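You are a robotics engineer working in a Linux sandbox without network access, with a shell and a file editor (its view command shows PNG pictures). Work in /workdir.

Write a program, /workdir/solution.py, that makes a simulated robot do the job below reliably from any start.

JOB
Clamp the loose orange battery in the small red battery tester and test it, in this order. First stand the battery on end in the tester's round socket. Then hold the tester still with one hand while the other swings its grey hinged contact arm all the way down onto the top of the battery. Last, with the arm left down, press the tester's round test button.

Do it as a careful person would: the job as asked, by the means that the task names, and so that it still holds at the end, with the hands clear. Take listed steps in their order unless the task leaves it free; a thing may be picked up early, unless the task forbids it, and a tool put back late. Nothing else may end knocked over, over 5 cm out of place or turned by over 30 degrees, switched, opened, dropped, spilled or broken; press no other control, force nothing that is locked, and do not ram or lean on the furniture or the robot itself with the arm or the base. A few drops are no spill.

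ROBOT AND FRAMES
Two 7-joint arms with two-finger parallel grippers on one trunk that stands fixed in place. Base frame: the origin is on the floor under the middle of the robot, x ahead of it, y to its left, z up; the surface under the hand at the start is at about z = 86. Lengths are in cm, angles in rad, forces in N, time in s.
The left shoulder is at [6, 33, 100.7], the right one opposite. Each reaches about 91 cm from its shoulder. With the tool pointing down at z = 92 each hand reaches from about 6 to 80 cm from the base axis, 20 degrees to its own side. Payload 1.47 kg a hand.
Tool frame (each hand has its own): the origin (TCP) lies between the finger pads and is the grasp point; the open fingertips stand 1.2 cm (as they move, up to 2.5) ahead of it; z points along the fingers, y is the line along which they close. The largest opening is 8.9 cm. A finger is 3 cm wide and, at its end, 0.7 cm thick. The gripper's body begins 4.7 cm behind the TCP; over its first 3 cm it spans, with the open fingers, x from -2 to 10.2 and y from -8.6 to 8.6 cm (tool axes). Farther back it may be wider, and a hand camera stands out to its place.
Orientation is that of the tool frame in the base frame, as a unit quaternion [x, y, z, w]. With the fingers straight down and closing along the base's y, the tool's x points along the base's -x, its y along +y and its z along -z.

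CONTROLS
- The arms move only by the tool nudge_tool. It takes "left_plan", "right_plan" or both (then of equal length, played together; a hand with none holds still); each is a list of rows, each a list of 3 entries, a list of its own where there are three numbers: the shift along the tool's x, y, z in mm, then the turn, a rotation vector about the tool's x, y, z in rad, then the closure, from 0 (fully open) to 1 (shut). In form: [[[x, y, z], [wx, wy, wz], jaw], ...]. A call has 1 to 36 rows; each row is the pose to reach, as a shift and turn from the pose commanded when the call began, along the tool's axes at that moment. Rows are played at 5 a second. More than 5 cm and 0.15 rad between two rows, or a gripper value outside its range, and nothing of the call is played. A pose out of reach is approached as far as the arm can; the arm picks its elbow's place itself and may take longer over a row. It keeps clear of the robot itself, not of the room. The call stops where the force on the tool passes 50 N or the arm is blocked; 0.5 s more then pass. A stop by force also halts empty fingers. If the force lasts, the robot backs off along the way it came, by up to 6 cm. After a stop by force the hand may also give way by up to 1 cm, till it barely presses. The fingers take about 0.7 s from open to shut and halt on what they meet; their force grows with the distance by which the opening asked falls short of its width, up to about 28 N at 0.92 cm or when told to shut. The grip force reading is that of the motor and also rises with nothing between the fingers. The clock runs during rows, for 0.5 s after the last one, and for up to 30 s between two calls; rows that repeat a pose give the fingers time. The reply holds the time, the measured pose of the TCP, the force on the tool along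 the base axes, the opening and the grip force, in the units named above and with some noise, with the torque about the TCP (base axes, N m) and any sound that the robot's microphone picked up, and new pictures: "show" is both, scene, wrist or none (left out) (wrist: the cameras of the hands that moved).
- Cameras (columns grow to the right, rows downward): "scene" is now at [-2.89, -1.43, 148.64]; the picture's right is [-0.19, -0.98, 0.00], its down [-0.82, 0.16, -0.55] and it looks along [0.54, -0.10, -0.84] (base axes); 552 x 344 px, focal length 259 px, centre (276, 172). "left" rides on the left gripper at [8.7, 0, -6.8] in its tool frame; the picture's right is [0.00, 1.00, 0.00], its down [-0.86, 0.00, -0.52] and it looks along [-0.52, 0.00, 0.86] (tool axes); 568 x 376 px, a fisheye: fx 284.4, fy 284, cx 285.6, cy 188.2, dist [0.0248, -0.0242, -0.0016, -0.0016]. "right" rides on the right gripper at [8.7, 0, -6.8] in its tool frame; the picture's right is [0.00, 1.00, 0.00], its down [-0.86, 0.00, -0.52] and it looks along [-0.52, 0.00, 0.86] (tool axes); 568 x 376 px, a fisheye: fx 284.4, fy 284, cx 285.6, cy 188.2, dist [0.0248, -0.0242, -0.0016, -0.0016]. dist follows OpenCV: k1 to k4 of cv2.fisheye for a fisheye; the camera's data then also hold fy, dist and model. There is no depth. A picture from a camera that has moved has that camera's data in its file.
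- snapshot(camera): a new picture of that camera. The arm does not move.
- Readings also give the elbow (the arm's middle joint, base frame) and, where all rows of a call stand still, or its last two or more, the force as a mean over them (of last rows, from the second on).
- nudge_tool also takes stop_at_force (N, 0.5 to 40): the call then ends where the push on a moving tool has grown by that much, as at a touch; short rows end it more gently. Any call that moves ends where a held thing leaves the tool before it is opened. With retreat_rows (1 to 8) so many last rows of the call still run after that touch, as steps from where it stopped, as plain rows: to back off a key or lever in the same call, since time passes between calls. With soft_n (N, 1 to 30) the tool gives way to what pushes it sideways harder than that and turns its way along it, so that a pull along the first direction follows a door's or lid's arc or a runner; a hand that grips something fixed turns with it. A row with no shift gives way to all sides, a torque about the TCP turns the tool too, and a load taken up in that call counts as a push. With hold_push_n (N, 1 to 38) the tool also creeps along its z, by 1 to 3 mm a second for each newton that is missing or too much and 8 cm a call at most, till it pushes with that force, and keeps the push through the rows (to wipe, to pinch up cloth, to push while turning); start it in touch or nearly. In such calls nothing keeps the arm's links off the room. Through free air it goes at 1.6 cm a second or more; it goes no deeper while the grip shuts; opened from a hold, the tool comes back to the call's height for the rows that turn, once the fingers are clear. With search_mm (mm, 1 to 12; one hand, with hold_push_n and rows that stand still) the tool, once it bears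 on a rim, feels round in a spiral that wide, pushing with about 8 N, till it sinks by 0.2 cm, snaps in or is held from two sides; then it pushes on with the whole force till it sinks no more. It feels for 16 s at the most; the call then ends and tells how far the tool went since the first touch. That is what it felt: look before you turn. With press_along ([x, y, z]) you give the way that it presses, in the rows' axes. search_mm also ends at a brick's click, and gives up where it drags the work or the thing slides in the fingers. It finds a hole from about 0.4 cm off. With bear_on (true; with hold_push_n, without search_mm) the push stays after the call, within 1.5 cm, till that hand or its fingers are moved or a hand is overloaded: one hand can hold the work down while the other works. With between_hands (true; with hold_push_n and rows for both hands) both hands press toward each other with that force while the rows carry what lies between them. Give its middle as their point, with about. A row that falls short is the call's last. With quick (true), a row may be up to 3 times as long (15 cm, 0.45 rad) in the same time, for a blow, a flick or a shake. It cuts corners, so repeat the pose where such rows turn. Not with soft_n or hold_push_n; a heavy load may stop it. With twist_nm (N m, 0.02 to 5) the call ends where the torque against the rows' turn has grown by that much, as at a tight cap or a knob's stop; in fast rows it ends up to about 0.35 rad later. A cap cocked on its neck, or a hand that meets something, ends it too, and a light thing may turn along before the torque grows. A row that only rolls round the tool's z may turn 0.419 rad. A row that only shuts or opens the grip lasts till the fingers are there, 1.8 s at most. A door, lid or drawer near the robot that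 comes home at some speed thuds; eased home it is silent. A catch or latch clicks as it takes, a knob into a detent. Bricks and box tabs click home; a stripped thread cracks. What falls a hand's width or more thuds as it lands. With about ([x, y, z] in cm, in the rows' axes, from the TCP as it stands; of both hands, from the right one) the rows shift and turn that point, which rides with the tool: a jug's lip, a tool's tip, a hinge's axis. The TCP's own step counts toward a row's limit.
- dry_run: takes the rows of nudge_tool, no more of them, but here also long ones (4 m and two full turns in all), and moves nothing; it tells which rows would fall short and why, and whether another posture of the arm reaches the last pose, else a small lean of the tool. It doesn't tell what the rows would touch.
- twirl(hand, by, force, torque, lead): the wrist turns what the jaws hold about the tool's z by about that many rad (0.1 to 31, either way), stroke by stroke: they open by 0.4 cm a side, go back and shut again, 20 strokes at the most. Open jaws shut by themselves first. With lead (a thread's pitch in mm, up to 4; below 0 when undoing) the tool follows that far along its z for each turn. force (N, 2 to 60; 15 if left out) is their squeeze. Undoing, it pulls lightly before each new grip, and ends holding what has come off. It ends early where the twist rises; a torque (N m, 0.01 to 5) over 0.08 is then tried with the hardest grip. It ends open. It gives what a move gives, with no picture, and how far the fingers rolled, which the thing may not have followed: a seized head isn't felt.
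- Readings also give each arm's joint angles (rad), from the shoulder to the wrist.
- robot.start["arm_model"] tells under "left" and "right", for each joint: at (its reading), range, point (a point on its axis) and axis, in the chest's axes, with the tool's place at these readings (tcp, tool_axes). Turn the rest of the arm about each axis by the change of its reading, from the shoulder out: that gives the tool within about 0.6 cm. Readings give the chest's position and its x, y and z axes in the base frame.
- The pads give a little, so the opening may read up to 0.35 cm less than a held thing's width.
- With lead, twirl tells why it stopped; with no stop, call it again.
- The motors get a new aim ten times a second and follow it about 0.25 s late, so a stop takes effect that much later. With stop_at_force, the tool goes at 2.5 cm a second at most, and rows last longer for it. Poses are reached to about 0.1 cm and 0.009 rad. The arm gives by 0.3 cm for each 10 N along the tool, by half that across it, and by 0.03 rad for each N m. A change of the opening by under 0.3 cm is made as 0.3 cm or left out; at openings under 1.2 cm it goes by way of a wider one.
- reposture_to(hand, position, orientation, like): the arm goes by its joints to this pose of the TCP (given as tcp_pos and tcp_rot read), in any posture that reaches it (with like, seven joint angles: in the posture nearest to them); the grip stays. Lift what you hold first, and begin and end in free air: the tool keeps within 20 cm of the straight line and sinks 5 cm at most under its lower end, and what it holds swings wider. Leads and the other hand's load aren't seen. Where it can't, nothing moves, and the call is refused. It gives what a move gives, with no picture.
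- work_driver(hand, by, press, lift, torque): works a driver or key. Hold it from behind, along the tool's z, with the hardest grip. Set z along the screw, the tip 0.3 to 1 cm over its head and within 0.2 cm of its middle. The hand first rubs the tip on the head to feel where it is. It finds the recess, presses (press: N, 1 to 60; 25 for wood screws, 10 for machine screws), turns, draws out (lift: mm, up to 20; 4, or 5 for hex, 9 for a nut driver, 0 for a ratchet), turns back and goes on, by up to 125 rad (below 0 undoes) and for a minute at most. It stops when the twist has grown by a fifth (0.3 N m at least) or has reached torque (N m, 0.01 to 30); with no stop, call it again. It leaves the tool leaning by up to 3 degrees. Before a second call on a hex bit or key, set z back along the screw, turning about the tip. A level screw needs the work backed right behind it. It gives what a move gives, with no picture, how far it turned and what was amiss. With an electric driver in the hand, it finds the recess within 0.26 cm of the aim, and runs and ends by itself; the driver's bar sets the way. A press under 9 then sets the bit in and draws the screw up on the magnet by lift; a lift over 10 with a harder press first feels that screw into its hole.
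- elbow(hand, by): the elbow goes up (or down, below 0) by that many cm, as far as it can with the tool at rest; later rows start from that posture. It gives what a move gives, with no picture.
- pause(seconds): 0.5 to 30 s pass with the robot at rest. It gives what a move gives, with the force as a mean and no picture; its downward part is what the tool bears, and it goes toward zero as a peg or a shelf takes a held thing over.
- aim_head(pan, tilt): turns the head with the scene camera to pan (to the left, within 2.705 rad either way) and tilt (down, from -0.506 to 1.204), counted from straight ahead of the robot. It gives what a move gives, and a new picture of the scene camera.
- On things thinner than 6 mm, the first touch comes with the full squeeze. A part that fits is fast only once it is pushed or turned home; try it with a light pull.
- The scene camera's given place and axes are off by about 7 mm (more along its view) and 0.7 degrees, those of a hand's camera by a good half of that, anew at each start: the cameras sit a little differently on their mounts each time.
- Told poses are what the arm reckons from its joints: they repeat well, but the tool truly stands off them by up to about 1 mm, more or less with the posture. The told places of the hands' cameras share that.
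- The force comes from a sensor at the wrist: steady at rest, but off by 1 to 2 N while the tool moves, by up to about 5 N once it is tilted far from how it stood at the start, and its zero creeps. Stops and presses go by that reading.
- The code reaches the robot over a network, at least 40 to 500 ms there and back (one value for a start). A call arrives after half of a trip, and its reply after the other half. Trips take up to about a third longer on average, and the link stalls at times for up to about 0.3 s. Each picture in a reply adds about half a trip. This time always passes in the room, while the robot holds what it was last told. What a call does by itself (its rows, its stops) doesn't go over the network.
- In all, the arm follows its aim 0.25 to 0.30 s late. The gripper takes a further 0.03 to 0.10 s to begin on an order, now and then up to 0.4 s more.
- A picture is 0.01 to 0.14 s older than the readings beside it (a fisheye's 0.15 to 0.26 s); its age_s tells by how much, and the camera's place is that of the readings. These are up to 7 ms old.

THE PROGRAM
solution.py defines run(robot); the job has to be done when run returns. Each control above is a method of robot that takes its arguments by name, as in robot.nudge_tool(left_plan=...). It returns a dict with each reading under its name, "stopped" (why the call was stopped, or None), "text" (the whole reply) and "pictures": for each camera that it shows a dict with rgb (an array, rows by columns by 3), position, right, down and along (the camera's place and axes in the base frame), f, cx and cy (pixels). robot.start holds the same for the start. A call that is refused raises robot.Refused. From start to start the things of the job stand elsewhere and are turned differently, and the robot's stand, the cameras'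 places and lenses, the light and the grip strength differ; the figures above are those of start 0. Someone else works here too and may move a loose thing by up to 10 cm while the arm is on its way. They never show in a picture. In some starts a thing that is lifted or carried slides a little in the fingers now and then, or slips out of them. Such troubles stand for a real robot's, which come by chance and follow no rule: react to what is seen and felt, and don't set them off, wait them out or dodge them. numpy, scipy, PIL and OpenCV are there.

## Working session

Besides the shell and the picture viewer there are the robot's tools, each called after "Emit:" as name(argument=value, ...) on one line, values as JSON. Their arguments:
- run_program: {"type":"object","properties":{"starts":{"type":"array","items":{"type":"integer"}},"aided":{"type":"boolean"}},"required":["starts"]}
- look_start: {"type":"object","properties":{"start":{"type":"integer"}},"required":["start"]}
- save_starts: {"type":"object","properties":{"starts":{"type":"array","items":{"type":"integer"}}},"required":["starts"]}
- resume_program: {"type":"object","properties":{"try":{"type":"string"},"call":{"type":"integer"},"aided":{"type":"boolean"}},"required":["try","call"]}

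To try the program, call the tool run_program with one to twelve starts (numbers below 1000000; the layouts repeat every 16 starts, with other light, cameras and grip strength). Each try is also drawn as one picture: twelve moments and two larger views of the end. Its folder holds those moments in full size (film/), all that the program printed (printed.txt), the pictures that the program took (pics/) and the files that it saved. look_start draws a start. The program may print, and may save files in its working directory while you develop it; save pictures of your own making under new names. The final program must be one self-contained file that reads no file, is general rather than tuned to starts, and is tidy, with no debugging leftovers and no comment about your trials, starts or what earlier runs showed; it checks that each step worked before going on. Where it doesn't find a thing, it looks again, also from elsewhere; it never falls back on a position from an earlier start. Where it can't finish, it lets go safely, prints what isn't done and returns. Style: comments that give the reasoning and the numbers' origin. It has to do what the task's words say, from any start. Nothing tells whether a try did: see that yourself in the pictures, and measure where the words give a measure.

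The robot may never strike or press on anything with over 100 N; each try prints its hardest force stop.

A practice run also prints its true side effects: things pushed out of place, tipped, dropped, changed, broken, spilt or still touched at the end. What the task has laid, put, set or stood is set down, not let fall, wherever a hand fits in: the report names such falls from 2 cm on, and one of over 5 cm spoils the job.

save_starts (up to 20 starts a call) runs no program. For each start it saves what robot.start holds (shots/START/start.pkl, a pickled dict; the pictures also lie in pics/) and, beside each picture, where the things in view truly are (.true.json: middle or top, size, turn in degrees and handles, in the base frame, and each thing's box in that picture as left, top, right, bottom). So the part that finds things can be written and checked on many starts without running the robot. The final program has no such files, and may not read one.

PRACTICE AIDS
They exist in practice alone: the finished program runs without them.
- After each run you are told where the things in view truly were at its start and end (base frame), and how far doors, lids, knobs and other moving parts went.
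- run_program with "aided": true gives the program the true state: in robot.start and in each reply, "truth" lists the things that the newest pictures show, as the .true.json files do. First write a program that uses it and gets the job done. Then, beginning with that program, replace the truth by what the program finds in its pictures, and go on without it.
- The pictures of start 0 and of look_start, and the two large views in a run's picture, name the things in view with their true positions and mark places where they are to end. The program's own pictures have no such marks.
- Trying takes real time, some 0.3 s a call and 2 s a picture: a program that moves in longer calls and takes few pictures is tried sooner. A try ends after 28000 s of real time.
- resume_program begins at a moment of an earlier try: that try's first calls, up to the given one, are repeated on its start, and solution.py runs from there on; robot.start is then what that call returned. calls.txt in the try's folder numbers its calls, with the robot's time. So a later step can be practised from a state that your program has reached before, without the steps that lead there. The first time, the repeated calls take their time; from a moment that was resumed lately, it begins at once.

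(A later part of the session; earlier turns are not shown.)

View /workdir/view/m_left.png

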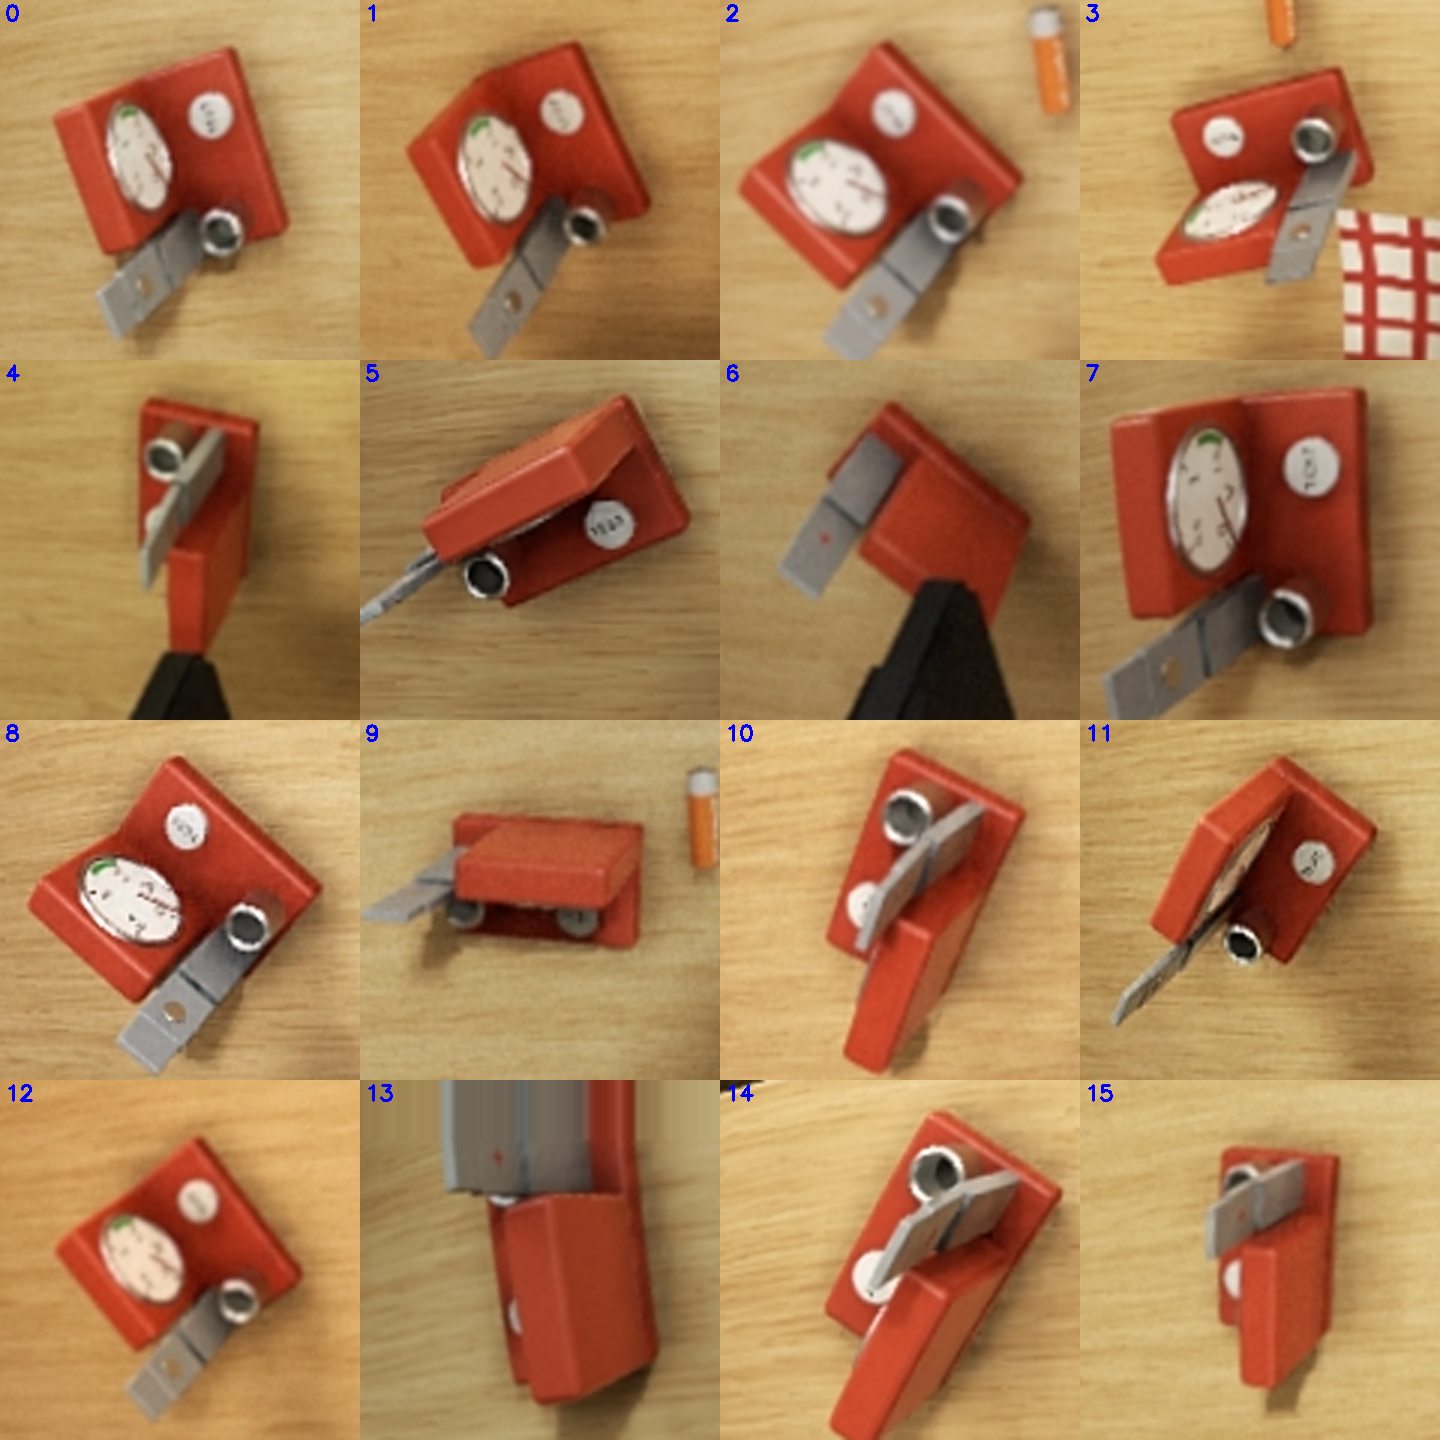

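View /workdir/view/m_all.png

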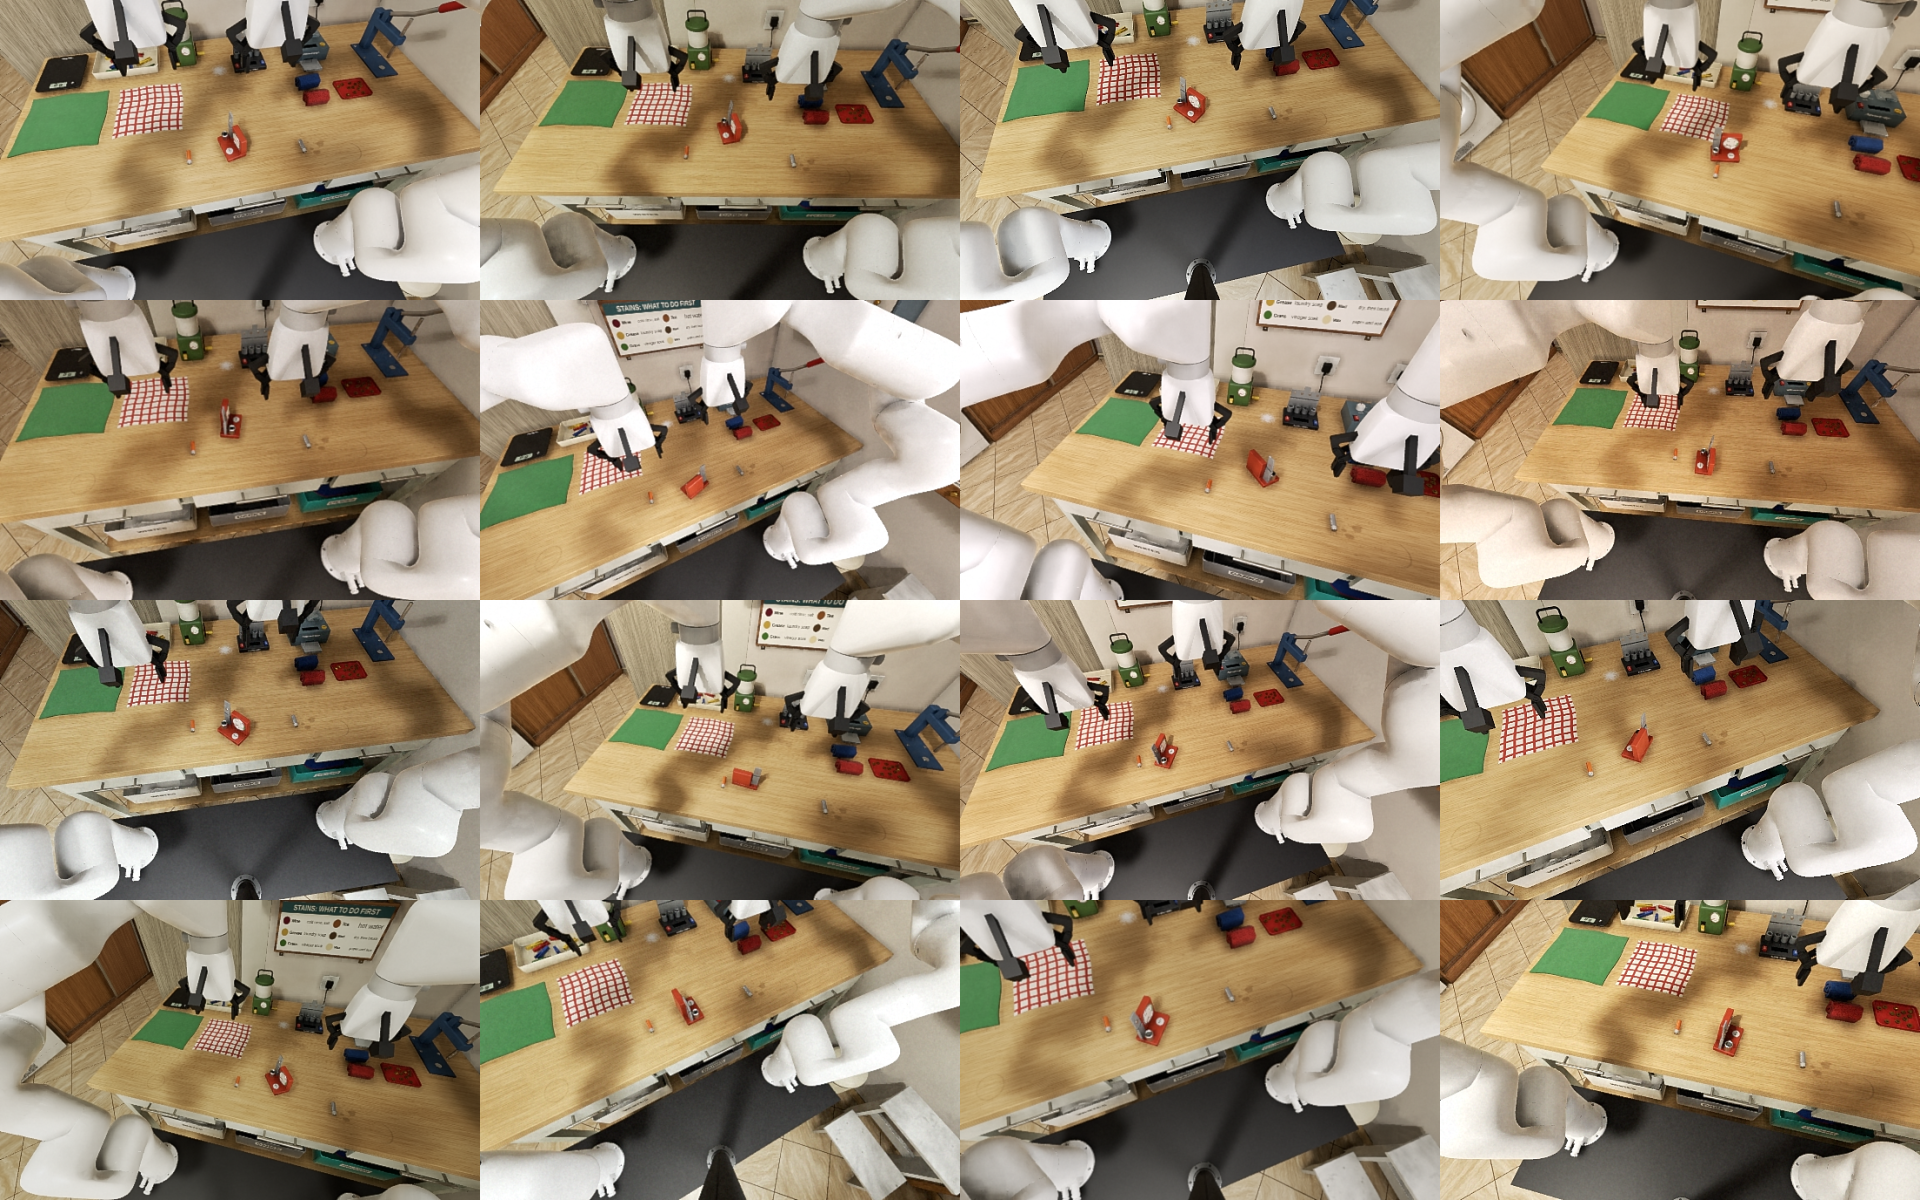

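```bash
cd /workdir; cat > solution.py <<'E'
import numpy as np, pickle
from scipy.spatial.transform import Rotation as Rot
def unit(v): v=np.asarray(v,float); return v/np.linalg.norm(v)
CAMP=np.array([8.7,0,-6.8]); CAMR=np.array([[0,1,0],[-.855,0,-.5186],[-.5186,0,.855]]).T
def look(p,target,down):
    z=unit(np.array(target)-p); x=unit(np.cross(down,z)); y=np.cross(z,x)
    R=np.c_[x,y,z]@CAMR.T; R=Rot.from_matrix(R).as_matrix()
    return p-R@CAMP,R
def run(robot):
    log=[]
    T={}
    for t in robot.start['truth']: T.setdefault(t['name'],t)
    print(robot.start['truth'] if not T else list(T))
    c=np.array(T['battery tester']['centre'])
    def go(h,p,R,snap=None):
        try:
            r=robot.reposture_to(hand=h,position=list(map(float,p)),orientation=list(map(float,Rot.from_matrix(R).as_quat())))
            print(h,np.round(p,2),r[h+'_tcp_pos'],r['clock'],r['stopped'],r[h+'_joint angles'],r[h+'_contact_force'])
        except robot.Refused as e:
            print('refused',e); return
        if snap:
            r=robot.snapshot(camera=snap); log.append(r)
        return r
    D=np.diag([-1.,1,-1])
    go('right',[35,-35,120],D)
    for az,el,d in [(180,88,22),(180,60,22),(100,55,22),(100,30,24),(150,30,24),(45,50,22),(0,60,22),(220,45,22),(270,55,22)]:
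        a,e=np.radians([az,el]); v=np.array([np.cos(a)*np.cos(e),np.sin(a)*np.cos(e),np.sin(e)])
        p,R=look(c+d*v,c,np.array([0,0,1.]))
        r=go('left',p,R,'left')
    print(r and r['text'])
    b=np.array(T['rechargeable battery']['centre'])
    go('left',[35,25,115],D)
    p,R=look(b+[-8,0,14],b,np.array([0,0,1.])); go('left',p,R,'left')
    go('left',[35,25,115],D)
    # right gripper seen by the left camera
    g=np.array([42,-12,112.])
    go('right',g,D)
    p,R=look(g+[0,25,3],g+[0,0,3],np.array([0,0,-1.])); go('left',p,R,'left')
    for k in range(2):
        for j in ([.5,.84,1.] if k==0 else [1.,.84,.5,0.]):
            r=robot.nudge_tool(right_plan=[[[0,0,0],[0,0,0],j]]*2,show='wrist'); print(j,r['right_finger_gap'],r['right_grasp_force'],r['clock']); log.append(r)
            log.append(robot.snapshot(camera='left'))
        if k==0: go('right',g,Rot.from_euler('z',90,degrees=True).as_matrix()@D)
    print(r['text'])
    r=robot.dry_run(left_plan=[[[0,0,-600],[0,0,0],0]]); print(r)
    pickle.dump(log,open('log.pkl','wb'))
E
```

```text
(no output)
```

Emit:
run_program(starts=[0], aided=true)

```text
start 0: the program ran to its end; ended at 70 s after 41 calls; force stops 0; side effects: none; picture: runs/002_start0/film.png
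truly, at the start (base frame, cm): rechargeable battery middle [37.5, 7.0, 86.7], turned -90.0 degrees; tester slot top [42.2, -5.6, 87.9], turned -167.0 degrees; battery tester middle [39.0, -7.1, 90.2], turned -167.0 degrees; battery tester contact arm middle [42.7, -7.8, 95.6], turned to 95.0 degrees (shut 0.0, open 95.0); battery tester test button middle [36.7, -6.1, 87.7], slid to -0.0 (shut 0.0, open 0.2); rechargeable battery middle [34.5, -30.0, 86.7], turned -90.0 degrees; checked tea towel middle [62.7, 19.8, 86.1], its own corners [[50.5, 32.3, 86.1], [50.0, 8.5, 86.1], [74.1, 7.8, 86.1], [74.6, 31.7, 86.1]], 100% lying open; rolled socks middle [53.5, -42.0, 88.3]
truly, at the end (base frame, cm): rechargeable battery middle [37.5, 7.0, 86.7], turned -90.0 degrees; tester slot top [42.2, -5.6, 87.9], turned -167.0 degrees; battery tester middle [39.0, -7.1, 90.2], turned -167.0 degrees; battery tester contact arm middle [42.7, -7.8, 95.6], turned to 95.0 degrees (shut 0.0, open 95.0); battery tester test button middle [36.7, -6.1, 87.7], slid to -0.0 (shut 0.0, open 0.2); rechargeable battery middle [34.5, -30.0, 86.7], turned -90.0 degrees; middle bench drawer middle [42.2, -13.3, 72.2], slid to 0.0 (shut 0.0, open 32.8); rolled socks middle [53.5, -42.0, 88.3]; checked tea towel middle [62.7, 19.8, 86.1], its own corners [[50.5, 32.3, 86.1], [50.0, 8.5, 86.1], [74.1, 7.8, 86.1], [74.6, 31.7, 86.1]], 100% lying open; battery charger power switch middle [77.5, -16.5, 88.4], slid to 0.0 (shut 0.0, open 1.2); rolled socks middle [62.5, -42.0, 88.6]
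truly, parts that move: battery tester contact arm turns from 0 (shut) to 95 (open) degrees: 95 at the start, 95 to 95 on the way, 95 at the end; battery tester test button slides from 0 (shut) to 2 (open) mm: -0 at the start, -0 to -0 on the way, -0 at the end; middle bench drawer slides from 0 (shut) to 328 (open) mm: 0 at the start, 0 to 0 on the way, 0 at the end; battery charger power switch slides from 0 (shut) to 12 (open) mm: 0 at the start, 0 to 0 on the way, 0 at the end; battery charger fast switch slides from 0 (shut) to 12 (open) mm: 0 at the start, 0 to 0 on the way, 0 at the end; wind-up lantern power switch slides from 0 (shut) to 12 (open) mm: -0 at the start, -0 to -0 on the way, -0 at the end; left bench drawer slides from 0 (shut) to 328 (open) mm: 0 at the start, 0 to 0 on the way, 0 at the end
761, 1.861, 1.426]
right_elbow: [2.8, -11.9, 121.48]
right joints allow a turn about the tool's z of: [1.92, -5.061]
chest position: [-0.01, 0.01, 100.69]
chest axes: [[1.0, 0.0, 0.0], [0.0, 1.0, 0.0], [0.0, 0.0, 1.0]]
head pan, tilt: [-0.194, 0.993]
{'stopped': None, 'text': 'left hand would fall short: row 1 (row 1: the arm is stretched; short by 38.3 cm and 0.0 rad; no clear posture reaches the last pose from here)', 'left hand would fall short': 'row 1 (row 1: the arm is stretched; short by 38.3 cm and 0.0 rad; no clear posture reaches the last pose from here)', 'truth': [{'name': 'rechargeable battery', 'centre': [37.5, 7.0, 86.7], 'size': [1.4, 1.4, 5.0], 'yaw': -90.0, 'tilt': 90, 'foot_top_z': [85.8, 87.5]}, {'name': 'tester slot', 'top': [42.2, -5.6, 87.9], 'size': [1.6, 1.6], 'yaw': -167.0}, {'name': 'battery tester', 'centre': [39.0, -7.1, 90.2], 'size': [10.0, 6.5, 8.5], 'yaw': -167.0, 'tilt': 0, 'foot_top_z': [86.0, 94.5]}, {'name': 'battery tester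 contact arm', 'centre': [42.7, -7.8, 95.6], 'handles': [[42.7, -8.0, 97.4]], 'moves': 'turns', 'axis': [0.98, 0.22, 0.0], 'pivot': [39.2, -8.3, 93.2], 'now': 95.0, 'shut_open': [0.0, 95.0]}, {'name': 'battery tester test button', 'centre': [36.7, -6.1, 87.7], 'handles': [[36.7, -6.1, 87.9]], 'moves': 'slides', 'axis': [0.0, 0.0, -1.0], 'now': -0.0, 'shut_open': [0.0, 0.2]}, {'name': 'rechargeable battery', 'centre': [34.5, -30.0, 86.7], 'size': [1.4, 1.4, 5.0], 'yaw': -90.0, 'tilt': 90, 'foot_top_z': [85.8, 87.5]}, {'name': 'middle bench drawer', 'centre': [42.2, -13.3, 72.2], 'handles': [[22.2, -13.3, 74.6]], 'moves': 'slides', 'axis': [-1.0, 0.0, 0.0], 'now': 0.0, 'shut_open': [0.0, 32.8]}, {'name': 'rolled socks', 'centre': [53.5, -42.0, 88.3], 'corners': [[56.3, -46.1, 87.9], [56.3, -37.9, 87.9], [51.2, -37.9, 89.1], [51.2, -46.2, 89.1]], 'top_z': 90.9}, {'name': 'checked tea towel', 'centre': [62.7, 19.8, 86.1], 'corners': [[74.1, 7.8, 86.1], [74.6, 31.7, 86.1], [50.5, 32.3, 86.1], [50.0, 8.5, 86.1]], 'top_z': 86.1, 'own_corners': [[50.5, 32.3, 86.1], [50.0, 8.5, 86.1], [74.1, 7.8, 86.1], [74.6, 31.7, 86.1]], 'lies_open': 1.0}, {'name': 'battery charger power switch', 'centre': [77.5, -16.5, 88.4], 'handles': [[77.5, -16.5, 88.6]], 'moves': 'slides', 'axis': [1.0, 0.0, 0.0], 'now': 0.0, 'shut_open': [0.0, 1.2]}, {'name': 'rolled socks', 'centre': [62.5, -42.0, 88.6], 'corners': [[65.7, -45.8, 88.0], [65.0, -37.6, 88.0], [59.7, -38.3, 88.3], [60.7, -46.3, 89.4]], 'top_z': 90.8}], 'pictures': {}}
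```

```bash
cd /workdir; ls runs/002_start0 runs/002_start0/film; ls runs/002_start0/pics/*.png | xargs -n1 basename | tr '\n' ' '; cut -c1-260 runs/002_start0/printed.txt | head -60; head -5 runs/002_start0/calls.txt | cut -c1-200
```

```text
runs/002_start0:
calls.txt
film
film.png
log.pkl
pics
printed.txt
solution.py

runs/002_start0/film:
00_0s.png
01_7s.png
02_13s.png
03_21s.png
04_27s.png
05_33s.png
06_45s.png
07_50s.png
08_55s.png
09_61s.png
10_66s.png
11_70s.png
000_left.png 000_right.png 000_scene.png 003_left.png 006_left.png 009_left.png 011_left.png 014_left.png 017_left.png 019_left.png 022_left.png 024_left.png 028_left.png 033_right.png 035_left.png 036_right.png 037_left.png 038_right.png 039_left.png 043_right.png 044_left.png 045_right.png 046_left.png 047_right.png 049_left.png 050_right.png 051_left.png ['rechargeable battery', 'tester slot', 'battery tester', 'battery tester contact arm', 'battery tester test button', 'checked tea towel', 'rolled socks']
right [ 35 -35 120] [35.03, -34.9, 119.98] 2.1 None [1.026, -0.714, -0.564, 1.813, -0.384, 1.934, -2.705] [0.2, 0.2, 0.2]
left [ 42.5  -7.1 102. ] [42.53, -7.13, 102.02] 4.2 None [0.524, 0.63, 0.265, 1.042, 0.201, 1.861, -2.353] [-0.4, 0.2, 0.2]
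left [ 36.55  -7.1  102.27] [36.59, -7.08, 102.23] 6.6 None [0.965, 0.103, -0.058, 1.756, 0.024, 1.3, -2.243] [0.3, 0.1, 0.3]
left [ 38.39  -3.66 102.01] [38.41, -3.64, 102.04] 13.0 None [-0.93, -0.714, 1.368, 1.859, 0.759, 1.449, 2.04] [0.0, -0.2, 0.0]
left [ 37.28   2.64 100.42] [37.31, 2.69, 100.45] 15.3 None [-0.37, -0.606, 0.84, 2.393, 1.0, 1.087, 1.724] [0.0, -0.2, -0.1]
left [ 30.44  -2.16 100.42] [30.49, -2.16, 100.41] 21.3 None [1.248, -0.456, -0.187, 2.517, -0.525, 0.698, -2.26] [0.3, -0.4, 0.1]
left [ 42.19  -3.91 101.66] [42.23, -3.88, 101.67] 27.1 None [0.881, 0.14, -0.164, 1.735, 0.18, 1.285, 1.456] [-0.3, -0.4, -0.1]
left [ 41.45  -7.1  102.27] [41.44, -7.1, 102.28] 29.3 None [0.653, 0.188, 0.223, 1.658, -0.063, 1.288, 0.89] [-0.1, -0.1, 0.5]
left [ 34.8  -10.63 101.22] [34.79, -10.63, 101.23] 33.3 None [0.86, 0.195, 0.253, 1.681, -0.286, 1.339, -1.262] [-0.2, -0.2, 0.1]
left [ 39.   -10.59 102.01] [39.11, -10.56, 102.05] 35.6 None [1.056, 0.29, -0.145, 1.511, 0.005, 1.396, -0.651] [0.0, -0.2, 0.1]
taken
left [ 35  25 115] [34.95, 25.01, 115.0] 39.5 None [1.026, -0.653, -0.459, 2.005, -0.276, 1.73, -2.534] [-0.1, -0.3, 0.1]
left [38.02  7.   93.68] [38.03, 7.0, 93.62] 41.4 None [1.166, -0.152, -0.475, 2.274, -0.061, 1.028, -2.417] [-0.2, -0.4, -0.2]
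left [ 35  25 115] [34.97, 25.0, 114.98] 44.5 None [1.084, -0.67, -0.489, 2.004, -0.297, 1.74, -2.51] [-0.2, -0.1, 0.1]
right [ 42. -12. 112.] [42.04, -12.09, 111.99] 47.0 None [1.183, -0.236, -0.562, 1.808, -0.126, 1.534, -2.501] [-0.1, 0.4, -0.1]
refused it found no way there; nothing moved
0.5 4.48 0.0 50.0
0.84 1.41 0.1 52.4
1.0 0.0 23.0 54.6
right [ 42. -12. 112.] [41.96, -12.02, 111.99] 60.7 None [-1.21, -0.883, 1.019, 1.747, 0.761, 1.862, 1.426] [0.1, 0.3, 0.0]
1.0 0.0 22.4 62.0
0.84 1.41 0.1 64.2
0.5 4.48 0.1 66.3
0.0 8.89 0.1 68.7
clock: 68.7
left_tcp_pos: [35.03, 24.92, 114.99]
left_tcp_rot: [0.002, 1.0, -0.002, -0.001]
left_contact_force: [0.1, 0.0, 0.3]
left_mean force: [0.17, -0.13, 0.22]
left_ft_torque: [0.01, 0.02, 0.0]
left_finger_gap: 8.89
left_grasp_force: 0.0
left_joint angles: [1.084, -0.667, -0.49, 2.0, -0.297, 1.738, -2.51]
left_elbow: [1.39, 47.0, 126.61]
right_tcp_pos: [42.03, -12.05, 112.0]
right_tcp_rot: [0.708, -0.706, -0.001, -0.002]
right_contact_force: [0.0, 0.3, 0.4]
right_mean force: [-0.11, 0.22, 0.27]
right_ft_torque: [-0.04, 0.01, 0.01]
right_finger_gap: 8.89
right_grasp_force: 0.1
right_joint angles: [-1.211, -0.881, 1.021, 1.745, 0.761, 1.861, 1.426]
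right_elbow: [2.8, -11.9, 121.48]
right joints allow a turn about the tool's z of: [1.92, -5.061]
chest position: [-0.01, 0.01, 100.69]
chest axes: [[1.0, 0.0, 0.0], [0.0, 1.0, 0.0], [0.0, 0.0, 1.0]]
head pan, tilt: [-0.194, 0.993]
{'stopped': None, 'text': 'left hand would fall short: row 1 (row 1: the arm is stretched; short by 38.3 cm and 0.0 rad; no clear posture reaches the last pose from here)', 'left hand would fall short': 'row 1 (row 1: the arm is stretched; short by 38.3 cm and
1 2.1 s reposture_to
2 4.2 s reposture_to
3 4.5 s snapshot
4 6.6 s reposture_to
5 7.0 s snapshot
```

```bash
cd /workdir; cat > dev/mont.py <<'E'
import sys,cv2,numpy as np,argparse
a=argparse.ArgumentParser(); a.add_argument('f',nargs='+'); a.add_argument('-o',default='/workdir/view/m.png'); a.add_argument('-c',type=int,default=3); a.add_argument('-s',type=float,default=1); a.add_argument('--crop',type=int,nargs=4)
a=a.parse_args(); T=[]
for f in a.f:
    im=cv2.imread(f)
    if a.crop: im=im[a.crop[1]:a.crop[3],a.crop[0]:a.crop[2]]
    im=cv2.resize(im,None,fx=a.s,fy=a.s,interpolation=cv2.INTER_CUBIC if a.s>1 else cv2.INTER_AREA)
    if T: im=cv2.resize(im,T[0].shape[1::-1])
    cv2.putText(im,'/'.join(f.split('/')[-3::2])[:-4],(3,14),0,.45,(255,0,0),1); T.append(im)
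while len(T)%a.c: T.append(T[0]*0)
cv2.imwrite(a.o,np.vstack([np.hstack(T[i:i+a.c]) for i in range(0,len(T),a.c)]))
E
python dev/mont.py runs/002_start0/pics/0{03,06,09,11,14,17,19,22,24}_left.png --crop 176 90 396 310 -s 2.4
```

```text
(no output)
```

View /workdir/view/m.png

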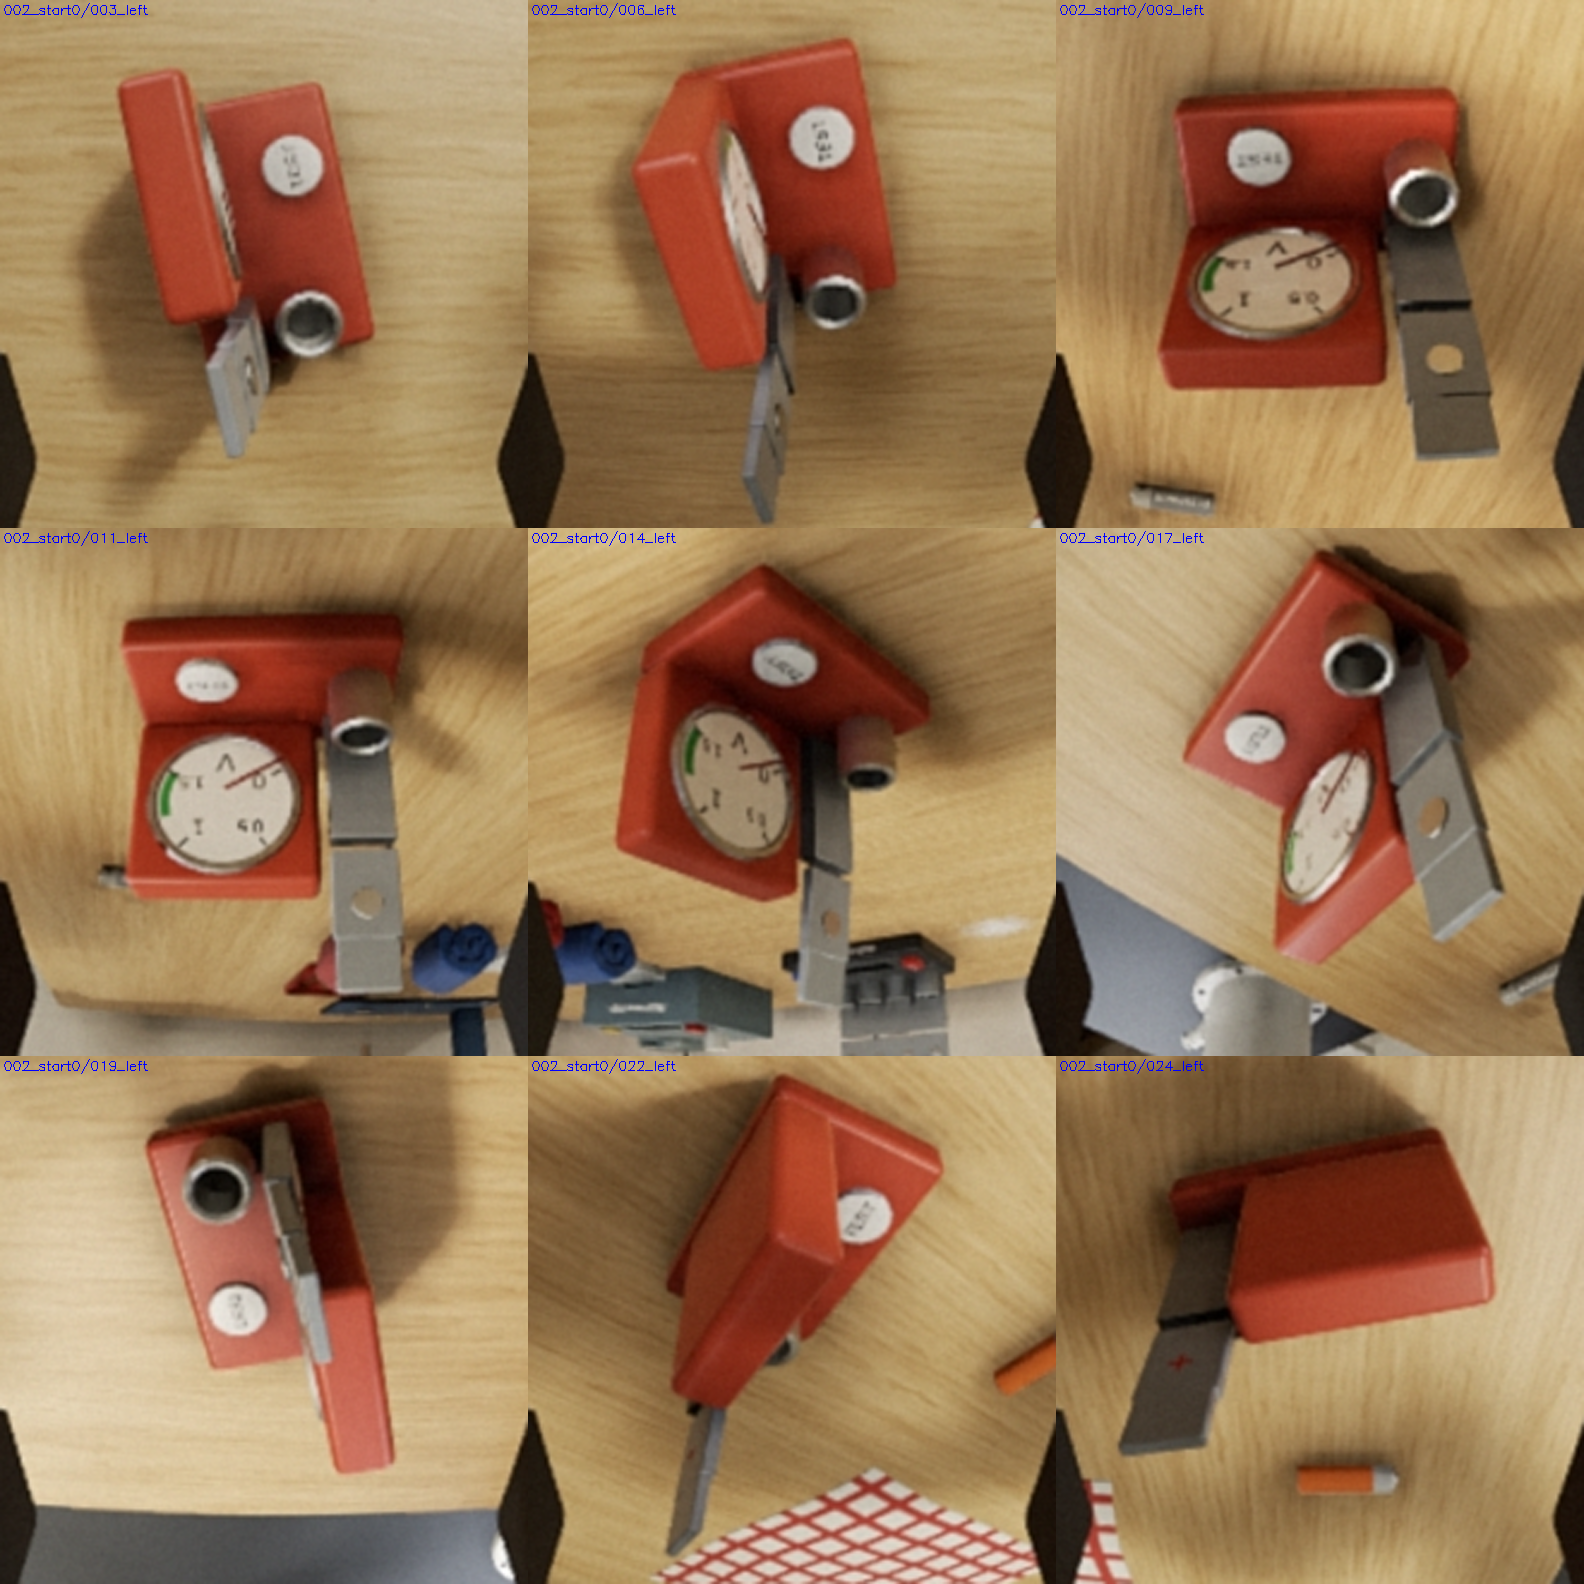

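View /workdir/runs/002_start0/film.png

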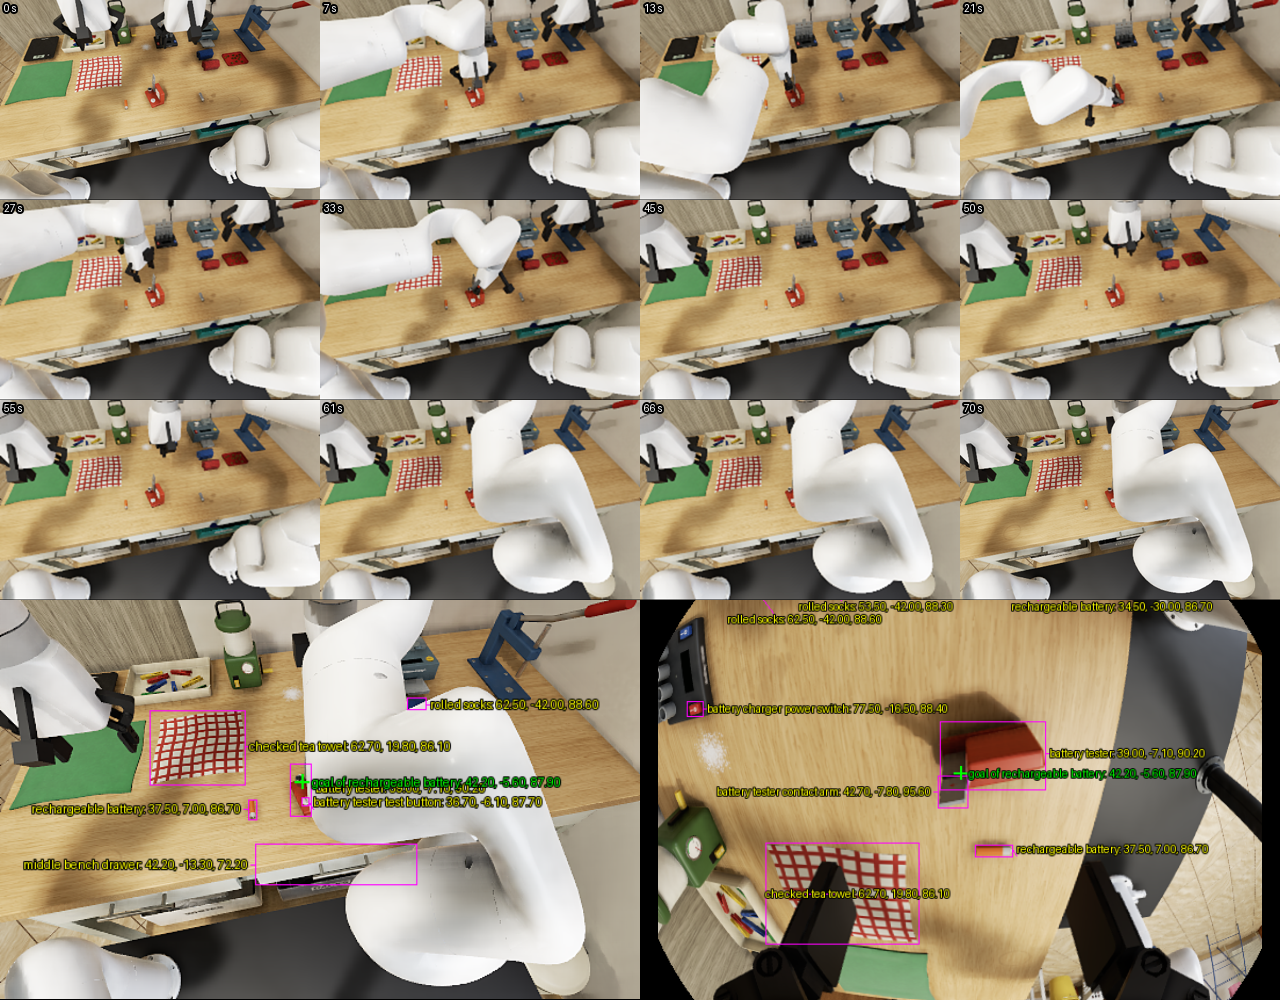

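```bash
cd /workdir; python dev/mont.py runs/002_start0/pics/{028_left,033_right,036_right,038_right}.png -c 2 -s 1.3
```

```text
(no output)
```

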